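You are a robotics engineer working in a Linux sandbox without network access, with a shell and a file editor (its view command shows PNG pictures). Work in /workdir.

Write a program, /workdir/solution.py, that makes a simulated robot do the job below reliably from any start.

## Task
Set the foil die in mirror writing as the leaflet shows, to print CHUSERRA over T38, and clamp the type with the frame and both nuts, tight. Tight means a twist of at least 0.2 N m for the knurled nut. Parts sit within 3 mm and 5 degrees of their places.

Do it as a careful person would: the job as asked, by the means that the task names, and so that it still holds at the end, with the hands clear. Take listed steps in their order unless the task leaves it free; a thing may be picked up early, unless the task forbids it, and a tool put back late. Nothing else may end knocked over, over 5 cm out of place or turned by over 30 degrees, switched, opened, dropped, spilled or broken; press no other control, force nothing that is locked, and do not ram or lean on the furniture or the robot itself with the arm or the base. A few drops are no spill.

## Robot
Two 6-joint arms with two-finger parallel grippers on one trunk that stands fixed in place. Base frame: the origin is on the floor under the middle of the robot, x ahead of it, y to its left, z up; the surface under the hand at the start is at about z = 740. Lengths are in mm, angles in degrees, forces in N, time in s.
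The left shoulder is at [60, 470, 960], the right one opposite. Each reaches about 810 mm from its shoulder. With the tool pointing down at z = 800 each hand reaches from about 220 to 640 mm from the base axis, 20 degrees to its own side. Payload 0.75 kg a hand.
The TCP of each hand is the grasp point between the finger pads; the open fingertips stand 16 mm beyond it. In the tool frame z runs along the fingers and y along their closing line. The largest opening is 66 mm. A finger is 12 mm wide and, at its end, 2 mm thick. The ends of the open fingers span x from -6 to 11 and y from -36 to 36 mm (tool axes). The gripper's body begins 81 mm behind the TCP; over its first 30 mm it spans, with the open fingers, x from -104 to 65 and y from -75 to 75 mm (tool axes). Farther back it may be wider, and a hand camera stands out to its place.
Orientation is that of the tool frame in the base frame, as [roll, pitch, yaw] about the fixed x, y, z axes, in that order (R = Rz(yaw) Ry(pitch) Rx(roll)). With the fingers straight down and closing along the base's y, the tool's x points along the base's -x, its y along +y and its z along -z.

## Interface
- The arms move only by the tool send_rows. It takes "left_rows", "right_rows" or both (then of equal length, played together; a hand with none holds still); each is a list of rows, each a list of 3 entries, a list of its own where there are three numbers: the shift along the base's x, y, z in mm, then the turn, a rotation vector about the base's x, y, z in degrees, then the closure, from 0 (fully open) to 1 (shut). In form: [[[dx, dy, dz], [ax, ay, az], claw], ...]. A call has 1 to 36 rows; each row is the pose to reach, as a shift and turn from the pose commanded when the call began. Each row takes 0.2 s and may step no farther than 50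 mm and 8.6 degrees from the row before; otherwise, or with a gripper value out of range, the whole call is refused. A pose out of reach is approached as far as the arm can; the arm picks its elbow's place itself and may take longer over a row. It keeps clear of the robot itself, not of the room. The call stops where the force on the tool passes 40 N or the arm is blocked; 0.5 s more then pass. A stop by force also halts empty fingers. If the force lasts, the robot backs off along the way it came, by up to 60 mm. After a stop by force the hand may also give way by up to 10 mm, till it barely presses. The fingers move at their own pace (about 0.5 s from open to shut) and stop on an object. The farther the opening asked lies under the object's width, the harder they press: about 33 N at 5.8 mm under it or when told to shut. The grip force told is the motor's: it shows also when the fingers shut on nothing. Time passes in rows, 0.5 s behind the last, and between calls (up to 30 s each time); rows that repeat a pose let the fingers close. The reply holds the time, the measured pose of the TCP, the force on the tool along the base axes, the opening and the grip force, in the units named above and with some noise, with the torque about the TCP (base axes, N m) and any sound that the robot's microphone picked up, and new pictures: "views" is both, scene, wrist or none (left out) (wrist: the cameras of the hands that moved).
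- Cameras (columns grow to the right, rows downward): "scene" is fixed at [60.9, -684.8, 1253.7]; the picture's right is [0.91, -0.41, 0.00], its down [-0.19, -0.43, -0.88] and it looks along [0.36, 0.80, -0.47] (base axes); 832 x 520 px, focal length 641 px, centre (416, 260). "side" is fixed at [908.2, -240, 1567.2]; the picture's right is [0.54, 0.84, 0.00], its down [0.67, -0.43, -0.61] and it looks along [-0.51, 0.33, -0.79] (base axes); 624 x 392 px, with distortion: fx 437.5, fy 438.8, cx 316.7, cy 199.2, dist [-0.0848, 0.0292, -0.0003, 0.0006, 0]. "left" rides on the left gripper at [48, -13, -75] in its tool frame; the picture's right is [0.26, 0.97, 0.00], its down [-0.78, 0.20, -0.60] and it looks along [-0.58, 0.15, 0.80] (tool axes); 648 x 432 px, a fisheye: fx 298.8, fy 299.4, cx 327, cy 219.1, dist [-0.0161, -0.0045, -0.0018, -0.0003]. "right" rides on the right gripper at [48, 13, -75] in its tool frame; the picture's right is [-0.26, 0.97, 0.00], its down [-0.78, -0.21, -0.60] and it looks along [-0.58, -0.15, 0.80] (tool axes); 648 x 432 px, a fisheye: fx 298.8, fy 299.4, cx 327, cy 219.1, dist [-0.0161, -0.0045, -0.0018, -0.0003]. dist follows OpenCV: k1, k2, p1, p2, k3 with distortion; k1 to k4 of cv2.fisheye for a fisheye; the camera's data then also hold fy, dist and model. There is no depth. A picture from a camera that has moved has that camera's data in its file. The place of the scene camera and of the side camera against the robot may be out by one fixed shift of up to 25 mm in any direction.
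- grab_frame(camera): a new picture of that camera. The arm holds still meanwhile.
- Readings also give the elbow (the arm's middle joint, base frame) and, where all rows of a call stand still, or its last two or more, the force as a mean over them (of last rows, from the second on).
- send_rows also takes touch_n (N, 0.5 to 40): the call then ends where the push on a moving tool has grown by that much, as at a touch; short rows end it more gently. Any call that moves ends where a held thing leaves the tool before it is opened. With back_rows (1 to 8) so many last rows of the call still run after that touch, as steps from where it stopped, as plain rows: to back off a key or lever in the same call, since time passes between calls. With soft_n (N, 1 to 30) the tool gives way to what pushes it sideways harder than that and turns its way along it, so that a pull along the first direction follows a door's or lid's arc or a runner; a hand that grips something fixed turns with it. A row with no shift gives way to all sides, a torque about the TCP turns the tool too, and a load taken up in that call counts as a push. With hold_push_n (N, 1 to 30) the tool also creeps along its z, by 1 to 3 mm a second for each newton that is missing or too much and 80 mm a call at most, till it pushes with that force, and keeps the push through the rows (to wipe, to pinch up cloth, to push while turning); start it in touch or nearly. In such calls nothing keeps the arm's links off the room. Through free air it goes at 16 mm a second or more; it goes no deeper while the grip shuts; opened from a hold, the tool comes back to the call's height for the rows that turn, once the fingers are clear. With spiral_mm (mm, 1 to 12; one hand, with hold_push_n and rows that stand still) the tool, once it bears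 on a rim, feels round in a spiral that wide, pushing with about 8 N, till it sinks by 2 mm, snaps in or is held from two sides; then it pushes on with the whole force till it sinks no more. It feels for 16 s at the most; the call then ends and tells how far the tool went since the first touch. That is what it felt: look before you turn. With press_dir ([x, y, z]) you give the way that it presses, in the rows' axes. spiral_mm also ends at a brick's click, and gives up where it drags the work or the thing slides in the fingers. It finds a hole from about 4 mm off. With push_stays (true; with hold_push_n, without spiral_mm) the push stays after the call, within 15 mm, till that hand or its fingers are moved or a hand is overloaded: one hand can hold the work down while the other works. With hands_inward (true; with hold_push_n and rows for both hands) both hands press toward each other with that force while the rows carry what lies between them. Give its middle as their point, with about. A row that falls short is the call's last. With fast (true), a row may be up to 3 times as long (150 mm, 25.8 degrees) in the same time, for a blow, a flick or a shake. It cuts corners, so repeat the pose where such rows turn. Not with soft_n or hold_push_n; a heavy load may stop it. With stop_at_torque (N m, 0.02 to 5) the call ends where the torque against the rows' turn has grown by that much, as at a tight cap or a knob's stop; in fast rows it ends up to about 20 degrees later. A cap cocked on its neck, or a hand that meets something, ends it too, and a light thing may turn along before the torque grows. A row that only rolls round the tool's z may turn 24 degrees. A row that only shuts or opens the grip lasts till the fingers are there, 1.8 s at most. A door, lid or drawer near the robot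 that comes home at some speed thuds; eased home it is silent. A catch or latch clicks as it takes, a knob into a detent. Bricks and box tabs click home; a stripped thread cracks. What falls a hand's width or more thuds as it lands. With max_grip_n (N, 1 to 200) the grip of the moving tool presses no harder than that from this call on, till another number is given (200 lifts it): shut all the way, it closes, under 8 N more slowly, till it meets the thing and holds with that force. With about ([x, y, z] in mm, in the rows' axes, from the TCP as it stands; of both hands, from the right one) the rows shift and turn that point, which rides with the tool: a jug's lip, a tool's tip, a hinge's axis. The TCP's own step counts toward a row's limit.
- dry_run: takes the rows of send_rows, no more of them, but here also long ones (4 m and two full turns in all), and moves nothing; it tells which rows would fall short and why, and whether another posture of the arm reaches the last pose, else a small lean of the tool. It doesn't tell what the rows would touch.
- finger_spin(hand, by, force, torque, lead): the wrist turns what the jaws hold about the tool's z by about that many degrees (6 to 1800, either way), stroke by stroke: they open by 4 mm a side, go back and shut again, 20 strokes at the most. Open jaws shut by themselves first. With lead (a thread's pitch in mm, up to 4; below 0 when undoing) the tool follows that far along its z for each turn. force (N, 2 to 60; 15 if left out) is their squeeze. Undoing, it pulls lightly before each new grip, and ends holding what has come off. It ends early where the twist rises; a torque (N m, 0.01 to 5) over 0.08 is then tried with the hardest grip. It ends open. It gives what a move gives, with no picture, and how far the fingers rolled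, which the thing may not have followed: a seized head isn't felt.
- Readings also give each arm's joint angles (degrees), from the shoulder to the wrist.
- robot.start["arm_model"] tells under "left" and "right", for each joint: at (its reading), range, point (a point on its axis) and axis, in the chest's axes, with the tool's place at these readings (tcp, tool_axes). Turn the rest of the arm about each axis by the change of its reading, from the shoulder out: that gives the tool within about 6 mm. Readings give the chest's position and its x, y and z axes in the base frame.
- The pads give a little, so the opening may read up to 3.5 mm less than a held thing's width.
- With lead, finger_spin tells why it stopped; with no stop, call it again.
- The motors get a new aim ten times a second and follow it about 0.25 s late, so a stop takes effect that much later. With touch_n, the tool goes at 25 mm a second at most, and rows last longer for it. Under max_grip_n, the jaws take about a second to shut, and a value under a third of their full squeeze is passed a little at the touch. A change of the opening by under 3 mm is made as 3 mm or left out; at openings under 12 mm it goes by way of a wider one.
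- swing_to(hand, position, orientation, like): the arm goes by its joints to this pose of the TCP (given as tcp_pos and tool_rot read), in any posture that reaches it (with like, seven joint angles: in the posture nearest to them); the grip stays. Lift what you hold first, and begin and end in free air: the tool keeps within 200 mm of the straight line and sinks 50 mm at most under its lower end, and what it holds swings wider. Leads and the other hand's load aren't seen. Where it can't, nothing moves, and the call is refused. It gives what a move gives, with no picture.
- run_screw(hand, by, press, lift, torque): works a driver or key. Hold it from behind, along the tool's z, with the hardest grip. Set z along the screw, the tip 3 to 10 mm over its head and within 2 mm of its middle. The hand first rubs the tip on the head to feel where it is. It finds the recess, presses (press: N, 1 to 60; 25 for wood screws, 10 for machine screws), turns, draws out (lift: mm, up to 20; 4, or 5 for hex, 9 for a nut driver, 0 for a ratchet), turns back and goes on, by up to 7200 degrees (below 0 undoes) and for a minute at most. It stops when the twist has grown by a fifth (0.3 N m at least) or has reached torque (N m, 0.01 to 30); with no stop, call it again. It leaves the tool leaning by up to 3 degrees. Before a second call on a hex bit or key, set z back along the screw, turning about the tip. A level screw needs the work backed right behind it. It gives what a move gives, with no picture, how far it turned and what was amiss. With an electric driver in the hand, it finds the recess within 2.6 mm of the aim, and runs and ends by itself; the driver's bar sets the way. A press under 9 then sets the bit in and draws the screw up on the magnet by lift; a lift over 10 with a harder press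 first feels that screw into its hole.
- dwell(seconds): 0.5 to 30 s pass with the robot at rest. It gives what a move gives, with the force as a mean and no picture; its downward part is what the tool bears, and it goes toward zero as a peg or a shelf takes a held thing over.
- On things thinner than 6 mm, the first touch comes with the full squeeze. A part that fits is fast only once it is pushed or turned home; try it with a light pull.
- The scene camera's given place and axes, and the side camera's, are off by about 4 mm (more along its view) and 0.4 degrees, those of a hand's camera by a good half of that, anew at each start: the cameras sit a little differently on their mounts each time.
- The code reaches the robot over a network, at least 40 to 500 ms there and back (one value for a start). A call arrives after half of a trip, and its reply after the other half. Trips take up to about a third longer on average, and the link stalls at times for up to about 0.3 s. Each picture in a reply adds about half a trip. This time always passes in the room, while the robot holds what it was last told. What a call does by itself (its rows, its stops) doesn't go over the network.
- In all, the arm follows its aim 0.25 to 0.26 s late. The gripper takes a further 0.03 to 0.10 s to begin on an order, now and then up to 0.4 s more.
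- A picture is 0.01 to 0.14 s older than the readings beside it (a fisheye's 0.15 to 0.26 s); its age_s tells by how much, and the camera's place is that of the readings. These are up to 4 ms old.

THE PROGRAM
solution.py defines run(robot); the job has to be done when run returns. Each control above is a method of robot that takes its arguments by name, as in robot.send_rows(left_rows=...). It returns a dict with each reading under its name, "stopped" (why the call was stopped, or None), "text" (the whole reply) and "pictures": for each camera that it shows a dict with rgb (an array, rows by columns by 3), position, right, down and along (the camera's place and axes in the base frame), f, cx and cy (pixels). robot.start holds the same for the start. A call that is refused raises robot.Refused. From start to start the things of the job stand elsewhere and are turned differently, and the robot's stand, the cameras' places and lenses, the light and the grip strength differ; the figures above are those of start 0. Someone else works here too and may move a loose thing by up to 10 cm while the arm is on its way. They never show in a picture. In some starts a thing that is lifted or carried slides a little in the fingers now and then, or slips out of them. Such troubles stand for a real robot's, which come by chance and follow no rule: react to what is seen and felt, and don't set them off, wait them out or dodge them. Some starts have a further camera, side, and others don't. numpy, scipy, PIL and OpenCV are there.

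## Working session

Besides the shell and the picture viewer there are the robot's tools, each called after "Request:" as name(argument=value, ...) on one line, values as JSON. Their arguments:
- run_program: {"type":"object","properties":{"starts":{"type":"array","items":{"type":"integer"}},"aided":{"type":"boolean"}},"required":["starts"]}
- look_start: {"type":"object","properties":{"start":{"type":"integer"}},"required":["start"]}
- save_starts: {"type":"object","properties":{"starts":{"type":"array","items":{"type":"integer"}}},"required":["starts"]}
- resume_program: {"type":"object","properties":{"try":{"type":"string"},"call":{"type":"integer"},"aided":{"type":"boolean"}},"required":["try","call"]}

Start 0 reads:
clock: 0.0
left_tcp_pos: [411.2, 243.1, 1023.6]
left_tool_rot: [179.5, -0.7, 180.0]
left_force: [0.2, -0.3, 1.2]
left_wrist_torque: [-0.01, -0.05, 0.02]
left_grip_width: 65.9
left_finger_force: 0.1
left_joint angles: [32.9, 12.2, 0.0, 81.1, -0.1, 87.6, 32.8]
left_elbow: [162.1, 404.0, 1241.0]
right_tcp_pos: [344.5, -79.4, 964.8]
right_tool_rot: [-179.4, -0.5, -179.9]
right_force: [0.6, -0.1, -0.3]
right_wrist_torque: [0.01, -0.01, -0.02]
right_grip_width: 65.9
right_finger_force: 0.2
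right_joint angles: [53.9, 26.8, 0.0, 70.3, 0.0, 83.8, 53.8]
right_elbow: [171.0, -317.9, 1201.0]
chest position: [-0.1, -0.0, 959.9]
chest axes: [[1.0, -0.0002, 0.0], [0.0002, 1.0, 0.0], [0.0, 0.0, 1.0]]
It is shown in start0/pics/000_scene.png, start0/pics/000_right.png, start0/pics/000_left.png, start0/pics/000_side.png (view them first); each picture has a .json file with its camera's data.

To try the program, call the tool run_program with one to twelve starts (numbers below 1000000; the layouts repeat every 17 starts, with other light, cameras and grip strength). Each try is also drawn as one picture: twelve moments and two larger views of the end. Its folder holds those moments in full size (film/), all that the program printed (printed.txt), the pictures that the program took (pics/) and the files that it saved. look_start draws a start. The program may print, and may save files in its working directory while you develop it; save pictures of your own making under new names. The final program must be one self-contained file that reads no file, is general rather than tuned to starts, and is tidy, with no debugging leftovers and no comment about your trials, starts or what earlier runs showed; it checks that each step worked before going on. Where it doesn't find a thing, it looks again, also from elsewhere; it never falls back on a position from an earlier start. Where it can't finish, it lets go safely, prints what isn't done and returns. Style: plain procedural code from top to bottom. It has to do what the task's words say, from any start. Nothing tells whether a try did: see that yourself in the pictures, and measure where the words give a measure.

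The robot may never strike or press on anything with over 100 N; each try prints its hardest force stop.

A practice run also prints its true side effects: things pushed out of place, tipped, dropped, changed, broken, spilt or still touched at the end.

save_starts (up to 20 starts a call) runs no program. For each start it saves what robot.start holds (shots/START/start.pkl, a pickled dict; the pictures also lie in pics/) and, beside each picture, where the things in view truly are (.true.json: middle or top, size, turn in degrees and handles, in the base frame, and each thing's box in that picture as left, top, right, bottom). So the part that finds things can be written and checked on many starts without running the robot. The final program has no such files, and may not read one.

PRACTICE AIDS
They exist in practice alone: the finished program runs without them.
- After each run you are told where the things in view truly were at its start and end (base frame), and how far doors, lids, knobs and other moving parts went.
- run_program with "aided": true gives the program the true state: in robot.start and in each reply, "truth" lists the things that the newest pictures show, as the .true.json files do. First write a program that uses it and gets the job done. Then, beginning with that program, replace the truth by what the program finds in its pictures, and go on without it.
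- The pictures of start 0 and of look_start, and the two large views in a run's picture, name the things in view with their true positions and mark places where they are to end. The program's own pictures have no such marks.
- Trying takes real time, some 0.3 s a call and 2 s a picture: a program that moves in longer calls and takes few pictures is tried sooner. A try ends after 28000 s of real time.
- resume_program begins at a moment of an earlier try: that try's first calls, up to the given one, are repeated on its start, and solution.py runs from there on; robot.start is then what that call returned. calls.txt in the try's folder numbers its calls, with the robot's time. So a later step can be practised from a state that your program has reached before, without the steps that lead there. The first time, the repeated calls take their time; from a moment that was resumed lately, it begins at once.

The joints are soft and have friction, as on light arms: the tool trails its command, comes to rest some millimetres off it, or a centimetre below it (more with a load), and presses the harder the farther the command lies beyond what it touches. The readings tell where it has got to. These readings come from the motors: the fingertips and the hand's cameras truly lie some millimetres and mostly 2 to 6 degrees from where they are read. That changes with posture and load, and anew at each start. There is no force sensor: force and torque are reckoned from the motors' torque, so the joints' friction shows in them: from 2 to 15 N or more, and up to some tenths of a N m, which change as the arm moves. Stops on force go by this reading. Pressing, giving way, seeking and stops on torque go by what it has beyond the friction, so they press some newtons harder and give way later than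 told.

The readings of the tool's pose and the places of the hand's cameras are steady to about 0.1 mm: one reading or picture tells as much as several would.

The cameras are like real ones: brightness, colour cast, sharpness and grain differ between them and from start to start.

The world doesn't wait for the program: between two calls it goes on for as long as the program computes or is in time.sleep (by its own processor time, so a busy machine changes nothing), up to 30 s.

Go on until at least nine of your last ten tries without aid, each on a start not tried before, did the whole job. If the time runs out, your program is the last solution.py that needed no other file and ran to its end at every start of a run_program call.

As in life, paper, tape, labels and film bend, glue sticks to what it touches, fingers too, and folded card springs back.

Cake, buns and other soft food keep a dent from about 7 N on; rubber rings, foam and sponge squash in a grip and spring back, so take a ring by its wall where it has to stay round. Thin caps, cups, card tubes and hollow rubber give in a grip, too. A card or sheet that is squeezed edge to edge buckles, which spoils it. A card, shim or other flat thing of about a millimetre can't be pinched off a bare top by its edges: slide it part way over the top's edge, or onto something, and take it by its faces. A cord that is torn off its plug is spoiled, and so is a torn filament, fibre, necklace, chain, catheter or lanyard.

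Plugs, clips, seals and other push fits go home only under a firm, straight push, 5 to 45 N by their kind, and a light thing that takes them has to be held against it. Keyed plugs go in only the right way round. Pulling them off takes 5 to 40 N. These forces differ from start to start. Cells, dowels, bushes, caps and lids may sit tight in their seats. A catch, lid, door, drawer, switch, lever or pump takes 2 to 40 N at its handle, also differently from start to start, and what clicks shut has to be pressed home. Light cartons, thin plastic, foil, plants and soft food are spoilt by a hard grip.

```bash
cd /workdir; ls -laR . | head -50; cat start0/pics/*.json | head -150; nproc; free -g
```

```text
.:
total 16
drwxr-xr-x  4 agent agent 4096 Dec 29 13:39 .
drwxr-xr-x 22 root  root  4096 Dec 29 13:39 ..
drwxr-xr-x  2 agent agent 4096 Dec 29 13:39 pics
drwxr-xr-x  3 agent agent 4096 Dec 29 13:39 start0

./pics:
total 8
drwxr-xr-x 2 agent agent 4096 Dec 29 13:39 .
drwxr-xr-x 4 agent agent 4096 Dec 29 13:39 ..

./start0:
total 12
drwxr-xr-x 3 agent agent 4096 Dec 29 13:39 .
drwxr-xr-x 4 agent agent 4096 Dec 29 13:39 ..
drwxr-xr-x 2 agent agent 4096 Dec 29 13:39 pics

./start0/pics:
total 1792
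drwxr-xr-x 2 agent agent   4096 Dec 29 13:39 .
drwxr-xr-x 3 agent agent   4096 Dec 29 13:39 ..
-rw-r--r-- 1 agent agent    273 Jan  1  1970 000_left.json
-rw-r--r-- 1 agent agent 373313 Jan  1  1970 000_left.png
-rw-r--r-- 1 agent agent    275 Jan  1  1970 000_right.json
-rw-r--r-- 1 agent agent 419904 Jan  1  1970 000_right.png
-rw-r--r-- 1 agent agent    196 Jan  1  1970 000_scene.json
-rw-r--r-- 1 agent agent 661952 Jan  1  1970 000_scene.png
-rw-r--r-- 1 agent agent    275 Jan  1  1970 000_side.json
-rw-r--r-- 1 agent agent 345690 Jan  1  1970 000_side.png
{"position": [364.6, 229.8, 1098.6], "right": [-0.2555, 0.9668, 0.0126], "down": [0.7826, 0.1992, 0.5897], "along": [0.5676, 0.1605, -0.8075], "f": 298.8, "cx": 327.0, "cy": 219.1, "fy": 299.4, "dist": [-0.0161, -0.0045, -0.0018, -0.0003], "model": "fisheye", "age_s": 0.2}{"position": [297.9, -66.5, 1040.2], "right": [0.255, 0.9669, -0.0122], "down": [0.7805, -0.1983, 0.5929], "along": [0.5708, -0.1606, -0.8052], "f": 298.8, "cx": 327.0, "cy": 219.1, "fy": 299.4, "dist": [-0.0161, -0.0045, -0.0018, -0.0003], "model": "fisheye", "age_s": 0.23}{"position": [60.9, -684.8, 1253.7], "right": [0.9139, -0.4059, 0.0], "down": [-0.1927, -0.4338, -0.8801], "along": [0.3573, 0.8044, -0.4747], "f": 641.1, "cx": 416.0, "cy": 260.0, "age_s": 0.022}{"position": [908.2, -240.0, 1567.2], "right": [0.5436, 0.8393, 0.0], "down": [0.6653, -0.4309, -0.6096], "along": [-0.5117, 0.3314, -0.7927], "f": 437.5, "cx": 316.7, "cy": 199.2, "fy": 438.8, "dist": [-0.0848, 0.0292, -0.0003, 0.0006, 0], "model": "radial", "age_s": 0.044}2
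               total        used        free      shared  buff/cache   available
Mem:               3           0           3           0           0           3
Swap:              0           0           0
```

View /workdir/start0/pics/000_scene.png

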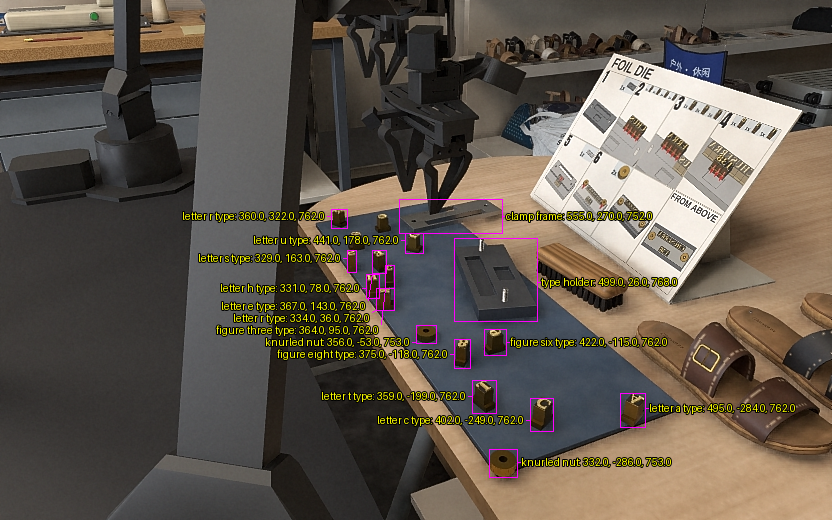

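View /workdir/start0/pics/000_right.png

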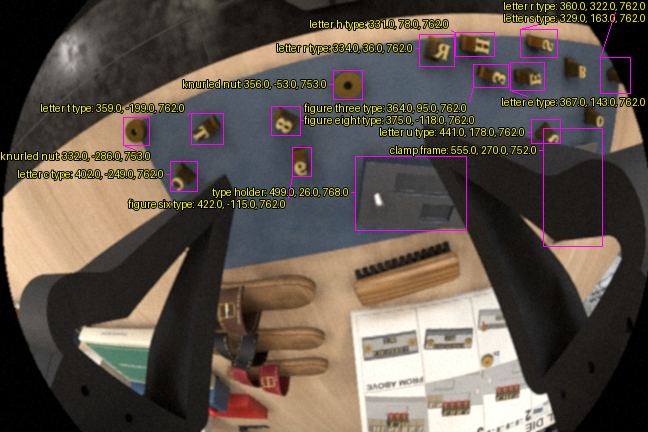

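View /workdir/start0/pics/000_left.png

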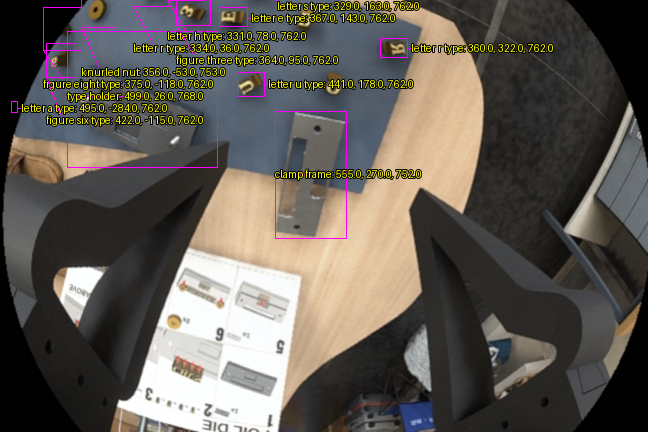

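View /workdir/start0/pics/000_side.png

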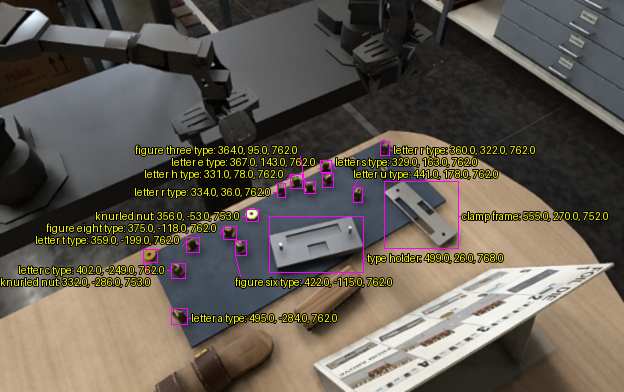

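Request:
save_starts(starts=[0,1,2,3,4,5,6,7,8,9,10,11,12,13,14,15,16])

```text
shots/0: start.pkl, pics/000_scene.true.json, pics/000_right.true.json, pics/000_left.true.json, pics/000_side.true.json
shots/1: start.pkl, pics/000_scene.true.json, pics/000_right.true.json, pics/000_left.true.json, pics/000_side.true.json
shots/2: start.pkl, pics/000_scene.true.json, pics/000_right.true.json, pics/000_left.true.json, pics/000_side.true.json
shots/3: start.pkl, pics/000_scene.true.json, pics/000_right.true.json, pics/000_left.true.json, pics/000_side.true.json
shots/4: start.pkl, pics/000_scene.true.json, pics/000_right.true.json, pics/000_left.true.json, pics/000_side.true.json
shots/5: start.pkl, pics/000_scene.true.json, pics/000_right.true.json, pics/000_left.true.json, pics/000_side.true.json
shots/6: start.pkl, pics/000_scene.true.json, pics/000_right.true.json, pics/000_left.true.json, pics/000_side.true.json
shots/7: start.pkl, pics/000_scene.true.json, pics/000_right.true.json, pics/000_left.true.json, pics/000_side.true.json
shots/8: start.pkl, pics/000_scene.true.json, pics/000_right.true.json, pics/000_left.true.json, pics/000_side.true.json
shots/9: start.pkl, pics/000_scene.true.json, pics/000_right.true.json, pics/000_left.true.json, pics/000_side.true.json
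shots/10: start.pkl, pics/000_scene.true.json, pics/000_right.true.json, pics/000_left.true.json, pics/000_side.true.json
shots/11: start.pkl, pics/000_scene.true.json, pics/000_right.true.json, pics/000_left.true.json, pics/000_side.true.json
shots/12: start.pkl, pics/000_scene.true.json, pics/000_right.true.json, pics/000_left.true.json, pics/000_side.true.json
shots/13: start.pkl, pics/000_scene.true.json, pics/000_right.true.json, pics/000_left.true.json, pics/000_side.true.json
shots/14: start.pkl, pics/000_scene.true.json, pics/000_right.true.json, pics/000_left.true.json, pics/000_side.true.json
shots/15: start.pkl, pics/000_scene.true.json, pics/000_right.true.json, pics/000_left.true.json, pics/000_side.true.json
shots/16: start.pkl, pics/000_scene.true.json, pics/000_right.true.json, pics/000_left.true.json, pics/000_side.true.json
```

```bash
cd /workdir; ls shots/0 shots/0/pics; cat shots/0/pics/000_scene.true.json; python3 -c "
import pickle
d=pickle.load(open('shots/0/start.pkl','rb'))
for k,v in d.items():
    if k=='pictures':
        for c,p in v.items(): print(c,{a:(b if a!='rgb' else b.shape) for a,b in p.items()})
    else: print(k,':',v)
"; python3 --version; pip list 2>/dev/null; which gcc g++ cc
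```

```text
shots/0:
pics
start.pkl

shots/0/pics:
000_left.json
000_left.png
000_left.true.json
000_right.json
000_right.png
000_right.true.json
000_scene.json
000_scene.png
000_scene.true.json
000_side.json
000_side.png
000_side.true.json
{"time_s": 0.0, "things": [{"name": "type holder", "centre": [499.0, 26.0, 768.0], "size": [185.0, 80.0, 40.0], "yaw": 73.0, "tilt": 0, "foot_top_z": [748.0, 788.0], "box": [454, 238, 537, 321]}, {"name": "letter c type", "centre": [402.0, -249.0, 762.0], "size": [14.0, 24.0, 28.0], "yaw": 116.0, "tilt": 0, "foot_top_z": [748.0, 776.0], "box": [530, 398, 553, 431]}, {"name": "letter h type", "centre": [331.0, 78.0, 762.0], "size": [16.0, 24.0, 28.0], "yaw": -13.0, "tilt": 0, "foot_top_z": [748.0, 776.0], "box": [366, 274, 379, 298]}, {"name": "letter u type", "centre": [441.0, 178.0, 762.0], "size": [15.0, 24.0, 28.0], "yaw": -141.0, "tilt": 0, "foot_top_z": [748.0, 776.0], "box": [405, 233, 423, 253]}, {"name": "letter s type", "centre": [329.0, 163.0, 762.0], "size": [12.0, 24.0, 28.0], "yaw": -17.0, "tilt": 0, "foot_top_z": [748.0, 776.0], "box": [347, 250, 356, 272]}, {"name": "letter e type", "centre": [367.0, 143.0, 762.0], "size": [13.0, 24.0, 28.0], "yaw": 6.0, "tilt": 0, "foot_top_z": [748.0, 776.0], "box": [372, 250, 386, 273]}, {"name": "letter r type", "centre": [334.0, 36.0, 762.0], "size": [14.0, 24.0, 28.0], "yaw": 66.0, "tilt": 0, "foot_top_z": [748.0, 776.0], "box": [376, 288, 394, 310]}, {"name": "letter r type", "centre": [360.0, 322.0, 762.0], "size": [14.0, 24.0, 28.0], "yaw": 28.0, "tilt": 0, "foot_top_z": [748.0, 776.0], "box": [331, 209, 347, 228]}, {"name": "letter a type", "centre": [495.0, -284.0, 762.0], "size": [15.0, 24.0, 28.0], "yaw": 114.0, "tilt": 0, "foot_top_z": [748.0, 776.0], "box": [620, 393, 645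, 427]}, {"name": "letter t type", "centre": [359.0, -199.0, 762.0], "size": [14.0, 24.0, 28.0], "yaw": 12.0, "tilt": 0, "foot_top_z": [748.0, 776.0], "box": [472, 380, 496, 413]}, {"name": "figure three type", "centre": [364.0, 95.0, 762.0], "size": [12.0, 24.0, 28.0], "yaw": -19.0, "tilt": 0, "foot_top_z": [748.0, 776.0], "box": [385, 265, 394, 288]}, {"name": "figure eight type", "centre": [375.0, -118.0, 762.0], "size": [13.0, 24.0, 28.0], "yaw": 135.0, "tilt": 0, "foot_top_z": [748.0, 776.0], "box": [454, 339, 470, 368]}, {"name": "clamp frame", "centre": [555.0, 270.0, 752.0], "size": [180.0, 60.0, 8.0], "yaw": -177.0, "tilt": 0, "foot_top_z": [748.0, 756.0], "box": [399, 199, 502, 233]}, {"name": "knurled nut", "centre": [356.0, -53.0, 753.0], "size": [26.0, 26.0, 10.0], "yaw": 12.0, "tilt": 0, "foot_top_z": [748.0, 758.0], "box": [416, 325, 436, 343]}, {"name": "knurled nut", "centre": [332.0, -286.0, 753.0], "size": [26.0, 26.0, 10.0], "yaw": 110.0, "tilt": 0, "foot_top_z": [748.0, 758.0], "box": [489, 449, 517, 477]}, {"name": "figure six type", "centre": [422.0, -115.0, 762.0], "size": [13.0, 24.0, 28.0], "yaw": -90.0, "tilt": 0, "foot_top_z": [748.0, 776.0], "box": [484, 329, 506, 355]}]}stopped : None
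text : clock: 0.0
left_tcp_pos: [411.2, 243.1, 1023.6]
left_tool_rot: [179.5, -0.7, 180.0]
left_force: [0.2, -0.3, 1.2]
left_wrist_torque: [-0.01, -0.05, 0.02]
left_grip_width: 65.9
left_finger_force: 0.1
left_joint angles: [32.9, 12.2, 0.0, 81.1, -0.1, 87.6, 32.8]
left_elbow: [162.1, 404.0, 1241.0]
right_tcp_pos: [344.5, -79.4, 964.8]
right_tool_rot: [-179.4, -0.5, -179.9]
right_force: [0.6, -0.1, -0.3]
right_wrist_torque: [0.01, -0.01, -0.02]
right_grip_width: 65.9
right_finger_force: 0.2
right_joint angles: [53.9, 26.8, 0.0, 70.3, 0.0, 83.8, 53.8]
right_elbow: [171.0, -317.9, 1201.0]
chest position: [-0.1, -0.0, 959.9]
chest axes: [[1.0, -0.0002, 0.0], [0.0002, 1.0, 0.0], [0.0, 0.0, 1.0]]
clock : 0.0
left_tcp_pos : [411.2, 243.1, 1023.6]
left_tool_rot : [179.5, -0.7, 180.0]
left_force : [0.2, -0.3, 1.2]
left_wrist_torque : [-0.01, -0.05, 0.02]
left_grip_width : 65.9
left_finger_force : 0.1
left_joint angles : [32.9, 12.2, 0.0, 81.1, -0.1, 87.6, 32.8]
left_elbow : [162.1, 404.0, 1241.0]
right_tcp_pos : [344.5, -79.4, 964.8]
right_tool_rot : [-179.4, -0.5, -179.9]
right_force : [0.6, -0.1, -0.3]
right_wrist_torque : [0.01, -0.01, -0.02]
right_grip_width : 65.9
right_finger_force : 0.2
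right_joint angles : [53.9, 26.8, 0.0, 70.3, 0.0, 83.8, 53.8]
right_elbow : [171.0, -317.9, 1201.0]
chest position : [-0.1, -0.0, 959.9]
chest axes : [[1.0, -0.0002, 0.0], [0.0002, 1.0, 0.0], [0.0, 0.0, 1.0]]
scene {'position': array([  60.9, -684.8, 1253.7]), 'right': array([ 0.9139, -0.4059,  0.    ]), 'down': array([-0.1927, -0.4338, -0.8801]), 'along': array([ 0.3573,  0.8044, -0.4747]), 'f': 641.1, 'cx': 416.0, 'cy': 260.0, 'age_s': 0.022, 'rgb': (520, 832, 3)}
right {'position': array([ 297.9,  -66.5, 1040.2]), 'right': array([ 0.255 ,  0.9669, -0.0122]), 'down': array([ 0.7805, -0.1983,  0.5929]), 'along': array([ 0.5708, -0.1606, -0.8052]), 'f': 298.8, 'cx': 327.0, 'cy': 219.1, 'fy': 299.4, 'dist': array([-0.0161, -0.0045, -0.0018, -0.0003]), 'model': 'fisheye', 'age_s': 0.23, 'rgb': (432, 648, 3)}
left {'position': array([ 364.6,  229.8, 1098.6]), 'right': array([-0.2555,  0.9668,  0.0126]), 'down': array([0.7826, 0.1992, 0.5897]), 'along': array([ 0.5676,  0.1605, -0.8075]), 'f': 298.8, 'cx': 327.0, 'cy': 219.1, 'fy': 299.4, 'dist': array([-0.0161, -0.0045, -0.0018, -0.0003]), 'model': 'fisheye', 'age_s': 0.2, 'rgb': (432, 648, 3)}
side {'position': array([ 908.2, -240. , 1567.2]), 'right': array([0.5436, 0.8393, 0.    ]), 'down': array([ 0.6653, -0.4309, -0.6096]), 'along': array([-0.5117,  0.3314, -0.7927]), 'f': 437.5, 'cx': 316.7, 'cy': 199.2, 'fy': 438.8, 'dist': array([-0.0848,  0.0292, -0.0003,  0.0006,  0.    ]), 'model': 'radial', 'age_s': 0.044, 'rgb': (392, 624, 3)}
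arm_model : {'left': {'at': [32.91, 12.18, 0.0, 81.13, -0.06, 87.6, 32.85], 'range': [[-175.0, 175.0], [-104.0, 70.0], [0.0, 0.0], [2.0, 178.0], [-175.0, 175.0], [-105.0, 126.0], [-175.0, 175.0]], 'point': [[60.0, 470.0, -48.0], [60.0, 470.0, 0.0], [60.0, 470.0, 0.0], [162.0, 404.0, 280.7], [329.6, 295.5, 269.1], [413.5, 241.3, 263.4], [412.1, 242.2, 158.6]], 'axis': [[0.0, 0.0, -1.0], [0.5433, 0.8395, 0.0], [0.0, 0.0, 0.0], [0.5433, 0.8395, 0.0], [-0.8381, 0.5424, 0.0577], [0.5434, 0.8395, 0.001], [0.0127, -0.0094, 0.9999]], 'slides': [False, False, False, False, False, False, False], 'tcp': [411.0, 243.1, 63.6], 'tool_axes': [[-0.9999, 0.0002, 0.0119], [0.0004, 1.0, 0.0094], [-0.0119, 0.0094, -0.9999]]}, 'right': {'at': [53.94, 26.75, 0.0, 70.26, 0.03, 83.8, 53.8], 'range': [[-175.0, 175.0], [-104.0, 70.0], [0.0, 0.0], [2.0, 178.0], [-175.0, 175.0], [-105.0, 126.0], [-175.0, 175.0]], 'point': [[60.0, -470.0, -48.0], [60.0, -470.0, 0.0], [60.0, -470.0, 0.0], [170.8, -317.8, 241.1], [287.6, -157.4, 216.7], [346.0, -77.1, 204.5], [345.1, -78.3, 99.7]], 'axis': [[0.0, 0.0, 1.0], [-0.8084, 0.5886, 0.0], [0.0, 0.0, 0.0], [-0.8084, 0.5886, 0.0], [0.5842, 0.8024, -0.1221], [-0.8084, 0.5886, 0.0005], [-0.0087, -0.0111, -0.9999]], 'slides': [False, False, False, False, False, False, False], 'tcp': [344.4, -79.3, 4.7], 'tool_axes': [[-1.0, -0.0017, 0.008], [-0.0018, 0.9999, -0.0111], [-0.0079, -0.0111, -0.9999]]}}
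Python 3.13.15which: no gcc in (/usr/local/sbin:/usr/local/bin:/usr/sbin:/usr/bin:/sbin:/bin)
which: no g++ in (/usr/local/sbin:/usr/local/bin:/usr/sbin:/usr/bin:/sbin:/bin)
which: no cc in (/usr/local/sbin:/usr/local/bin:/usr/sbin:/usr/bin:/sbin:/bin)
```

```bash
cd /workdir; mkdir -p v; cat > /tmp/c.py <<'E'
import cv2, numpy as np
im=cv2.imread('shots/0/pics/000_scene.png')
cv2.imwrite('v/a.png',cv2.resize(im[40:320,510:820],None,fx=4,fy=4,interpolation=cv2.INTER_CUBIC))
cv2.imwrite('v/b.png',cv2.resize(im[180:490,300:680],None,fx=3.5,fy=3.5,interpolation=cv2.INTER_CUBIC))
E
python3 /tmp/c.py
```

```text
(no output)
```

View /workdir/v/a.png

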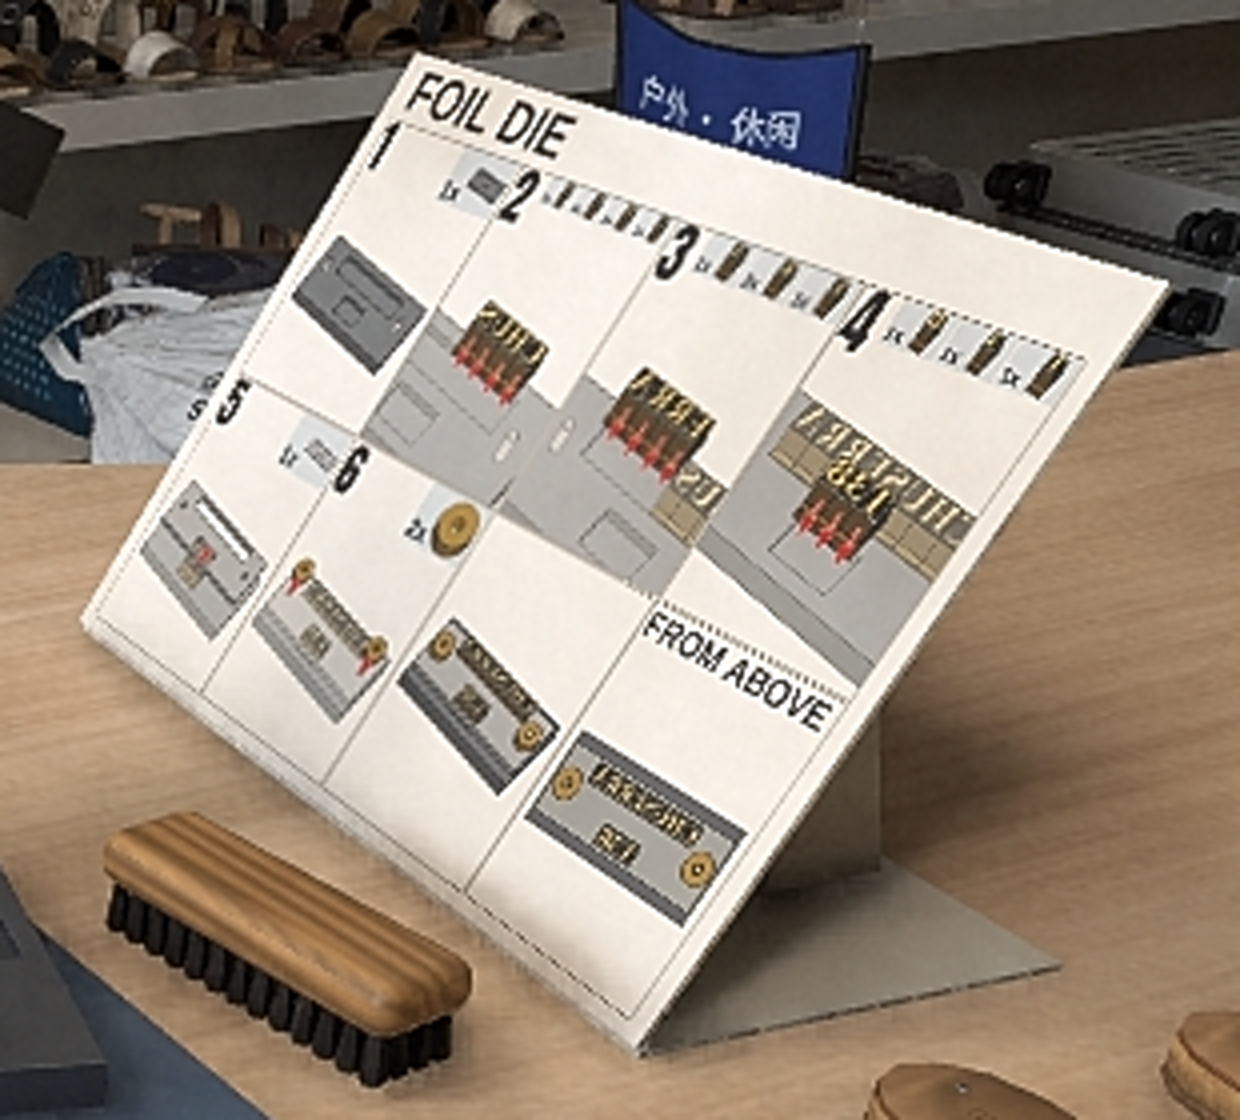

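View /workdir/v/b.png

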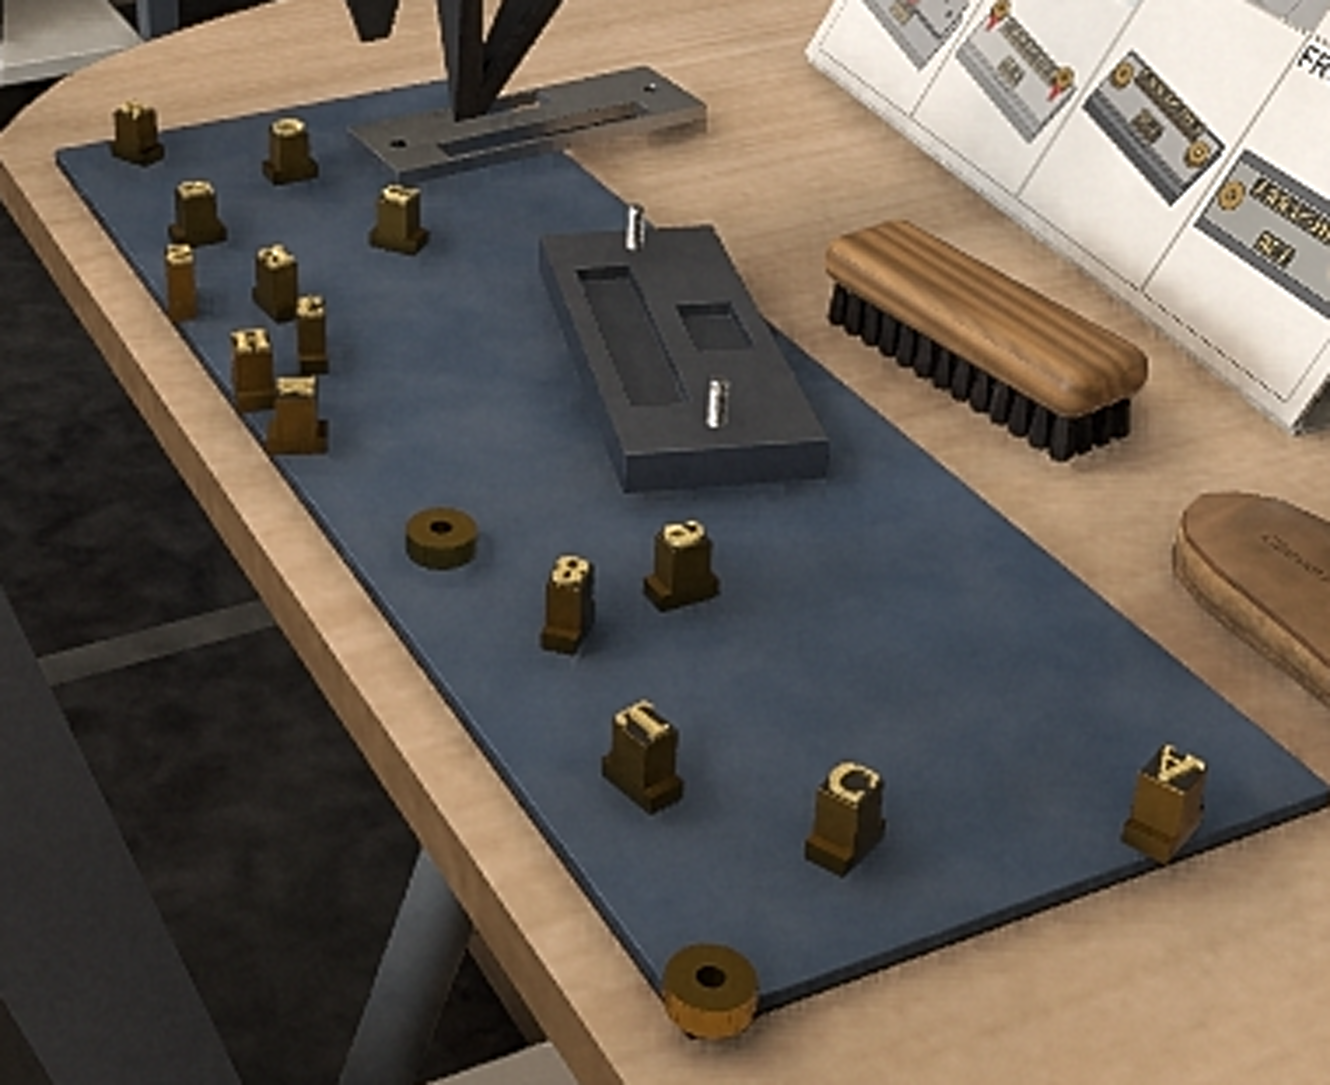

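Request:
look_start(start=2)

```text
clock: 0.0
left_tcp_pos: [317.6, 157.4, 1036.9]
left_tool_rot: [179.4, -0.4, 179.9]
left_force: [0.6, -0.3, 0.2]
left_wrist_torque: [0.0, 0.01, 0.02]
left_grip_width: 66.1
left_finger_force: 0.1
left_joint angles: [50.5, 9.4, 0.0, 82.5, -0.1, 88.9, 50.4]
left_elbow: [127.9, 387.0, 1246.0]
right_tcp_pos: [272.3, -99.4, 1067.6]
right_tool_rot: [-179.4, -0.3, -179.8]
right_force: [-0.4, -0.1, -0.3]
right_wrist_torque: [-0.03, 0.0, -0.02]
right_grip_width: 66.1
right_finger_force: 0.0
right_joint angles: [60.2, 14.1, 0.0, 69.9, 0.0, 96.6, 60.0]
right_elbow: [125.1, -355.9, 1236.1]
chest position: [0.0, 0.0, 959.8]
chest axes: [[1.0, 0.0, 0.0], [0.0, 1.0, 0.0], [0.0, 0.0, 1.0]]
pictures: runs/002_start2/pics/000_scene.png, runs/002_start2/pics/000_right.png, runs/002_start2/pics/000_left.png, runs/002_start2/pics/000_side.png
```

View /workdir/runs/002_start2/pics/000_scene.png

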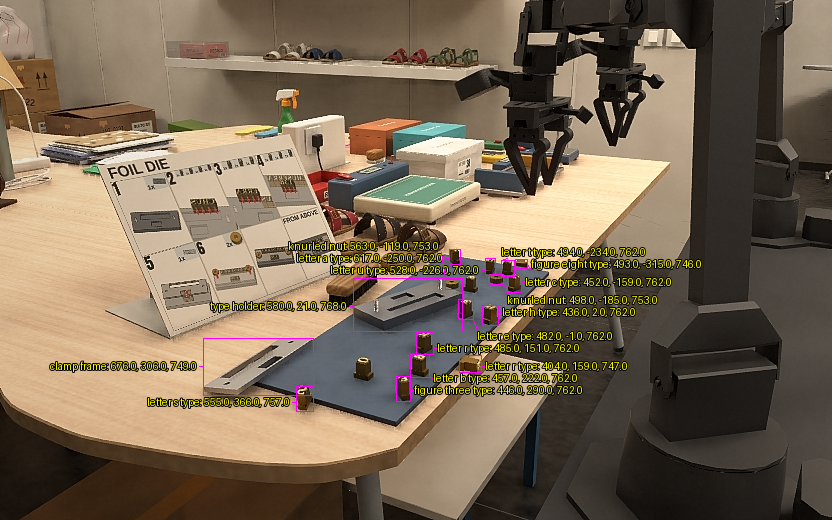

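```bash
cd /workdir; cat > /tmp/c.py <<'E'
import cv2, numpy as np
for k,rng in enumerate([range(1,7),range(7,13),range(13,17)]):
    ims=[cv2.imread(f'shots/{s}/pics/000_scene.png') for s in rng]
    while len(ims)<6: ims.append(np.zeros_like(ims[0]))
    cv2.imwrite(f'v/m{k}.png',np.vstack([np.hstack(ims[i:i+2]) for i in (0,2,4)]))
E
python3 /tmp/c.py
```

```text
(no output)
```

View /workdir/v/m0.png

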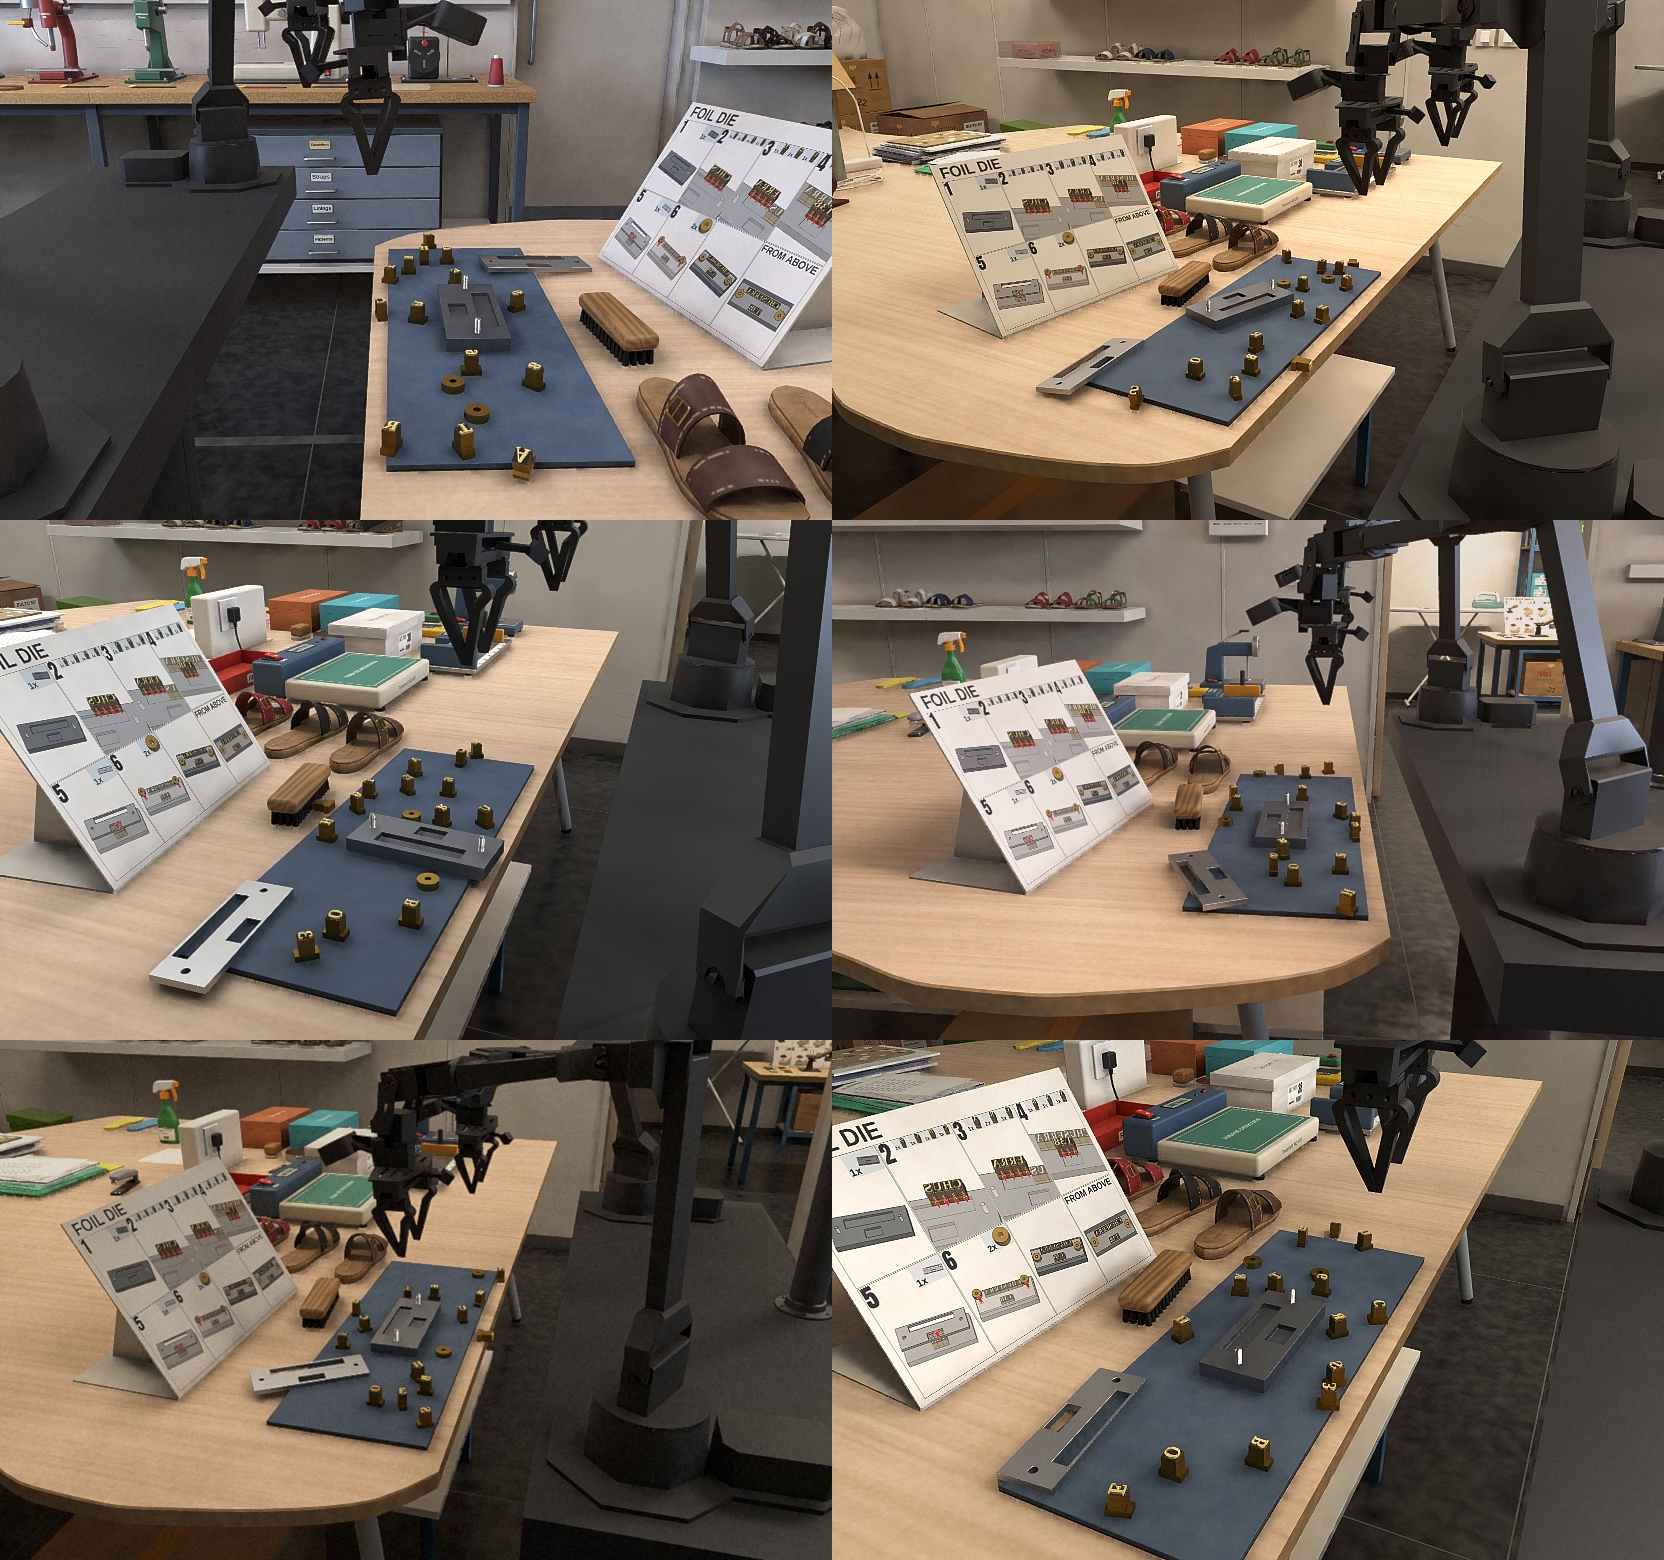

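View /workdir/v/m1.png

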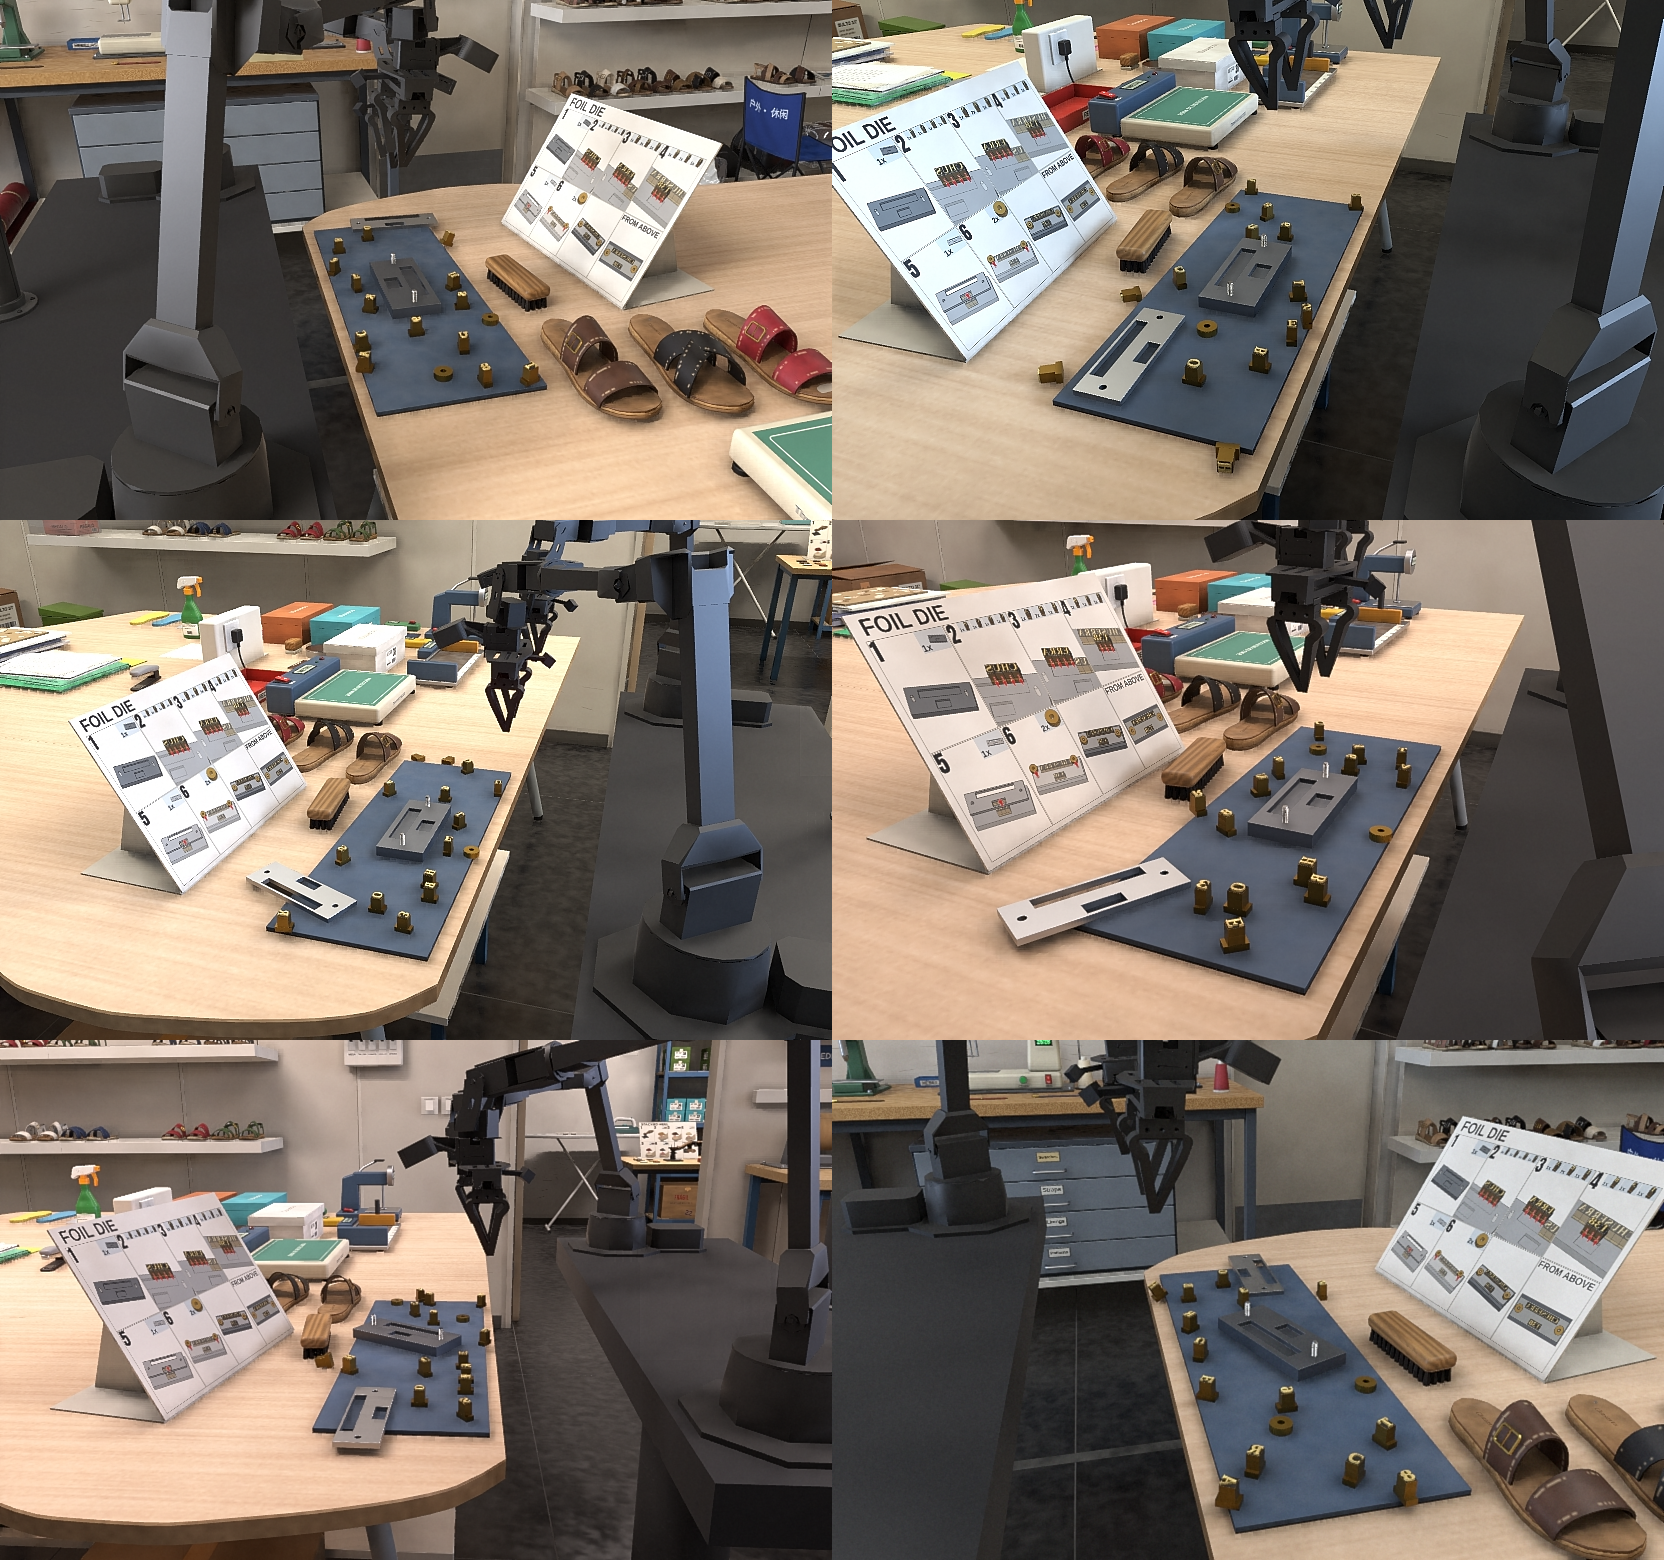

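```bash
cd /workdir; cat > solution.py <<'E'
import numpy as np, pickle, time
from scipy.spatial.transform import Rotation as Rot
LOG=[]
def pose(r,h):
    return np.array(r[h+'_tcp_pos'],float), Rot.from_euler('xyz',r[h+'_tool_rot'],degrees=True).as_matrix()
def down(yaw,tilt=0):
    return Rot.from_euler('z',yaw,degrees=True).as_matrix()@np.diag([-1.,1,-1])@Rot.from_euler('y',tilt,degrees=True).as_matrix()
class S: pass
def go(robot,h,p,R,c=0,step=30,views='none',hold=0,**kw):
    p0,R0=pose(S.r,h)
    d=np.array(p)-p0; a=Rot.from_matrix(R@R0.T).as_rotvec(degrees=True)
    n=int(max(1,np.ceil(np.linalg.norm(d)/step),np.ceil(np.linalg.norm(a)/8)))
    rows=[[list(d*(i+1)/n),list(a*(i+1)/n),c] for i in range(n)]
    rows+= [rows[-1]]*hold
    S.r=robot.send_rows(**{h+'_rows':rows},views=views,**kw)
    p1,R1=pose(S.r,h)
    print(h,'t',S.r['clock'],'err',np.round(p1-p,2),np.round(Rot.from_matrix(R1@R.T).as_rotvec(degrees=True),2),S.r[h+'_force'],S.r['stopped'])
    LOG.append(('go',h,rows,S.r))
def pic(robot,cam):
    r=robot.grab_frame(camera=cam)
    LOG.append(('pic',cam,S.r,r))
    return r
def run(robot):
    S.r=robot.start
    print(dir(robot))
    print(robot.start['truth'][:2] if isinstance(robot.start['truth'],list) else str(robot.start['truth'])[:600])
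    go(robot,'right',[330,-120,900],down(0))
    go(robot,'right',[330,-120,900],down(0))
    go(robot,'right',[330,-120,900],down(0))
    print(S.r['text'])
    r=pic(robot,'right'); print(r.keys()); print(r['text'])
    go(robot,'right',[375,-118,830],down(45))
    go(robot,'right',[375,-118,830],down(45))
    pic(robot,'right'); pic(robot,'scene'); pic(robot,'side')
    go(robot,'right',[375,-118,805],down(45))
    pic(robot,'right')
    for ax in range(3):
        for d in [1]*6+[-1]*10+[1]*4:
            v=[0,0,0]; v[ax]=d
            S.r=robot.send_rows(right_rows=[[v,[0,0,0],0]])
            print(ax,d,S.r['clock'],S.r['right_tcp_pos'],S.r['right_tool_rot'],S.r['right_force'],S.r['right_joint angles'])
    go(robot,'right',[375,-118,860],down(45))
    go(robot,'right',[455,-30,850],down(73))
    go(robot,'right',[455,-30,850],down(73))
    pic(robot,'right'); pic(robot,'scene')
    go(robot,'right',[499,26,830],down(73,-30))
    go(robot,'right',[499,26,830],down(73,-30))
    pic(robot,'right'); pic(robot,'scene'); pic(robot,'side')
    go(robot,'left',[555,270,850],down(0))
    go(robot,'left',[555,270,820],down(0))
    pic(robot,'left')
    pickle.dump(LOG,open('log.pkl','wb'))
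E
```

```text
(no output)
```

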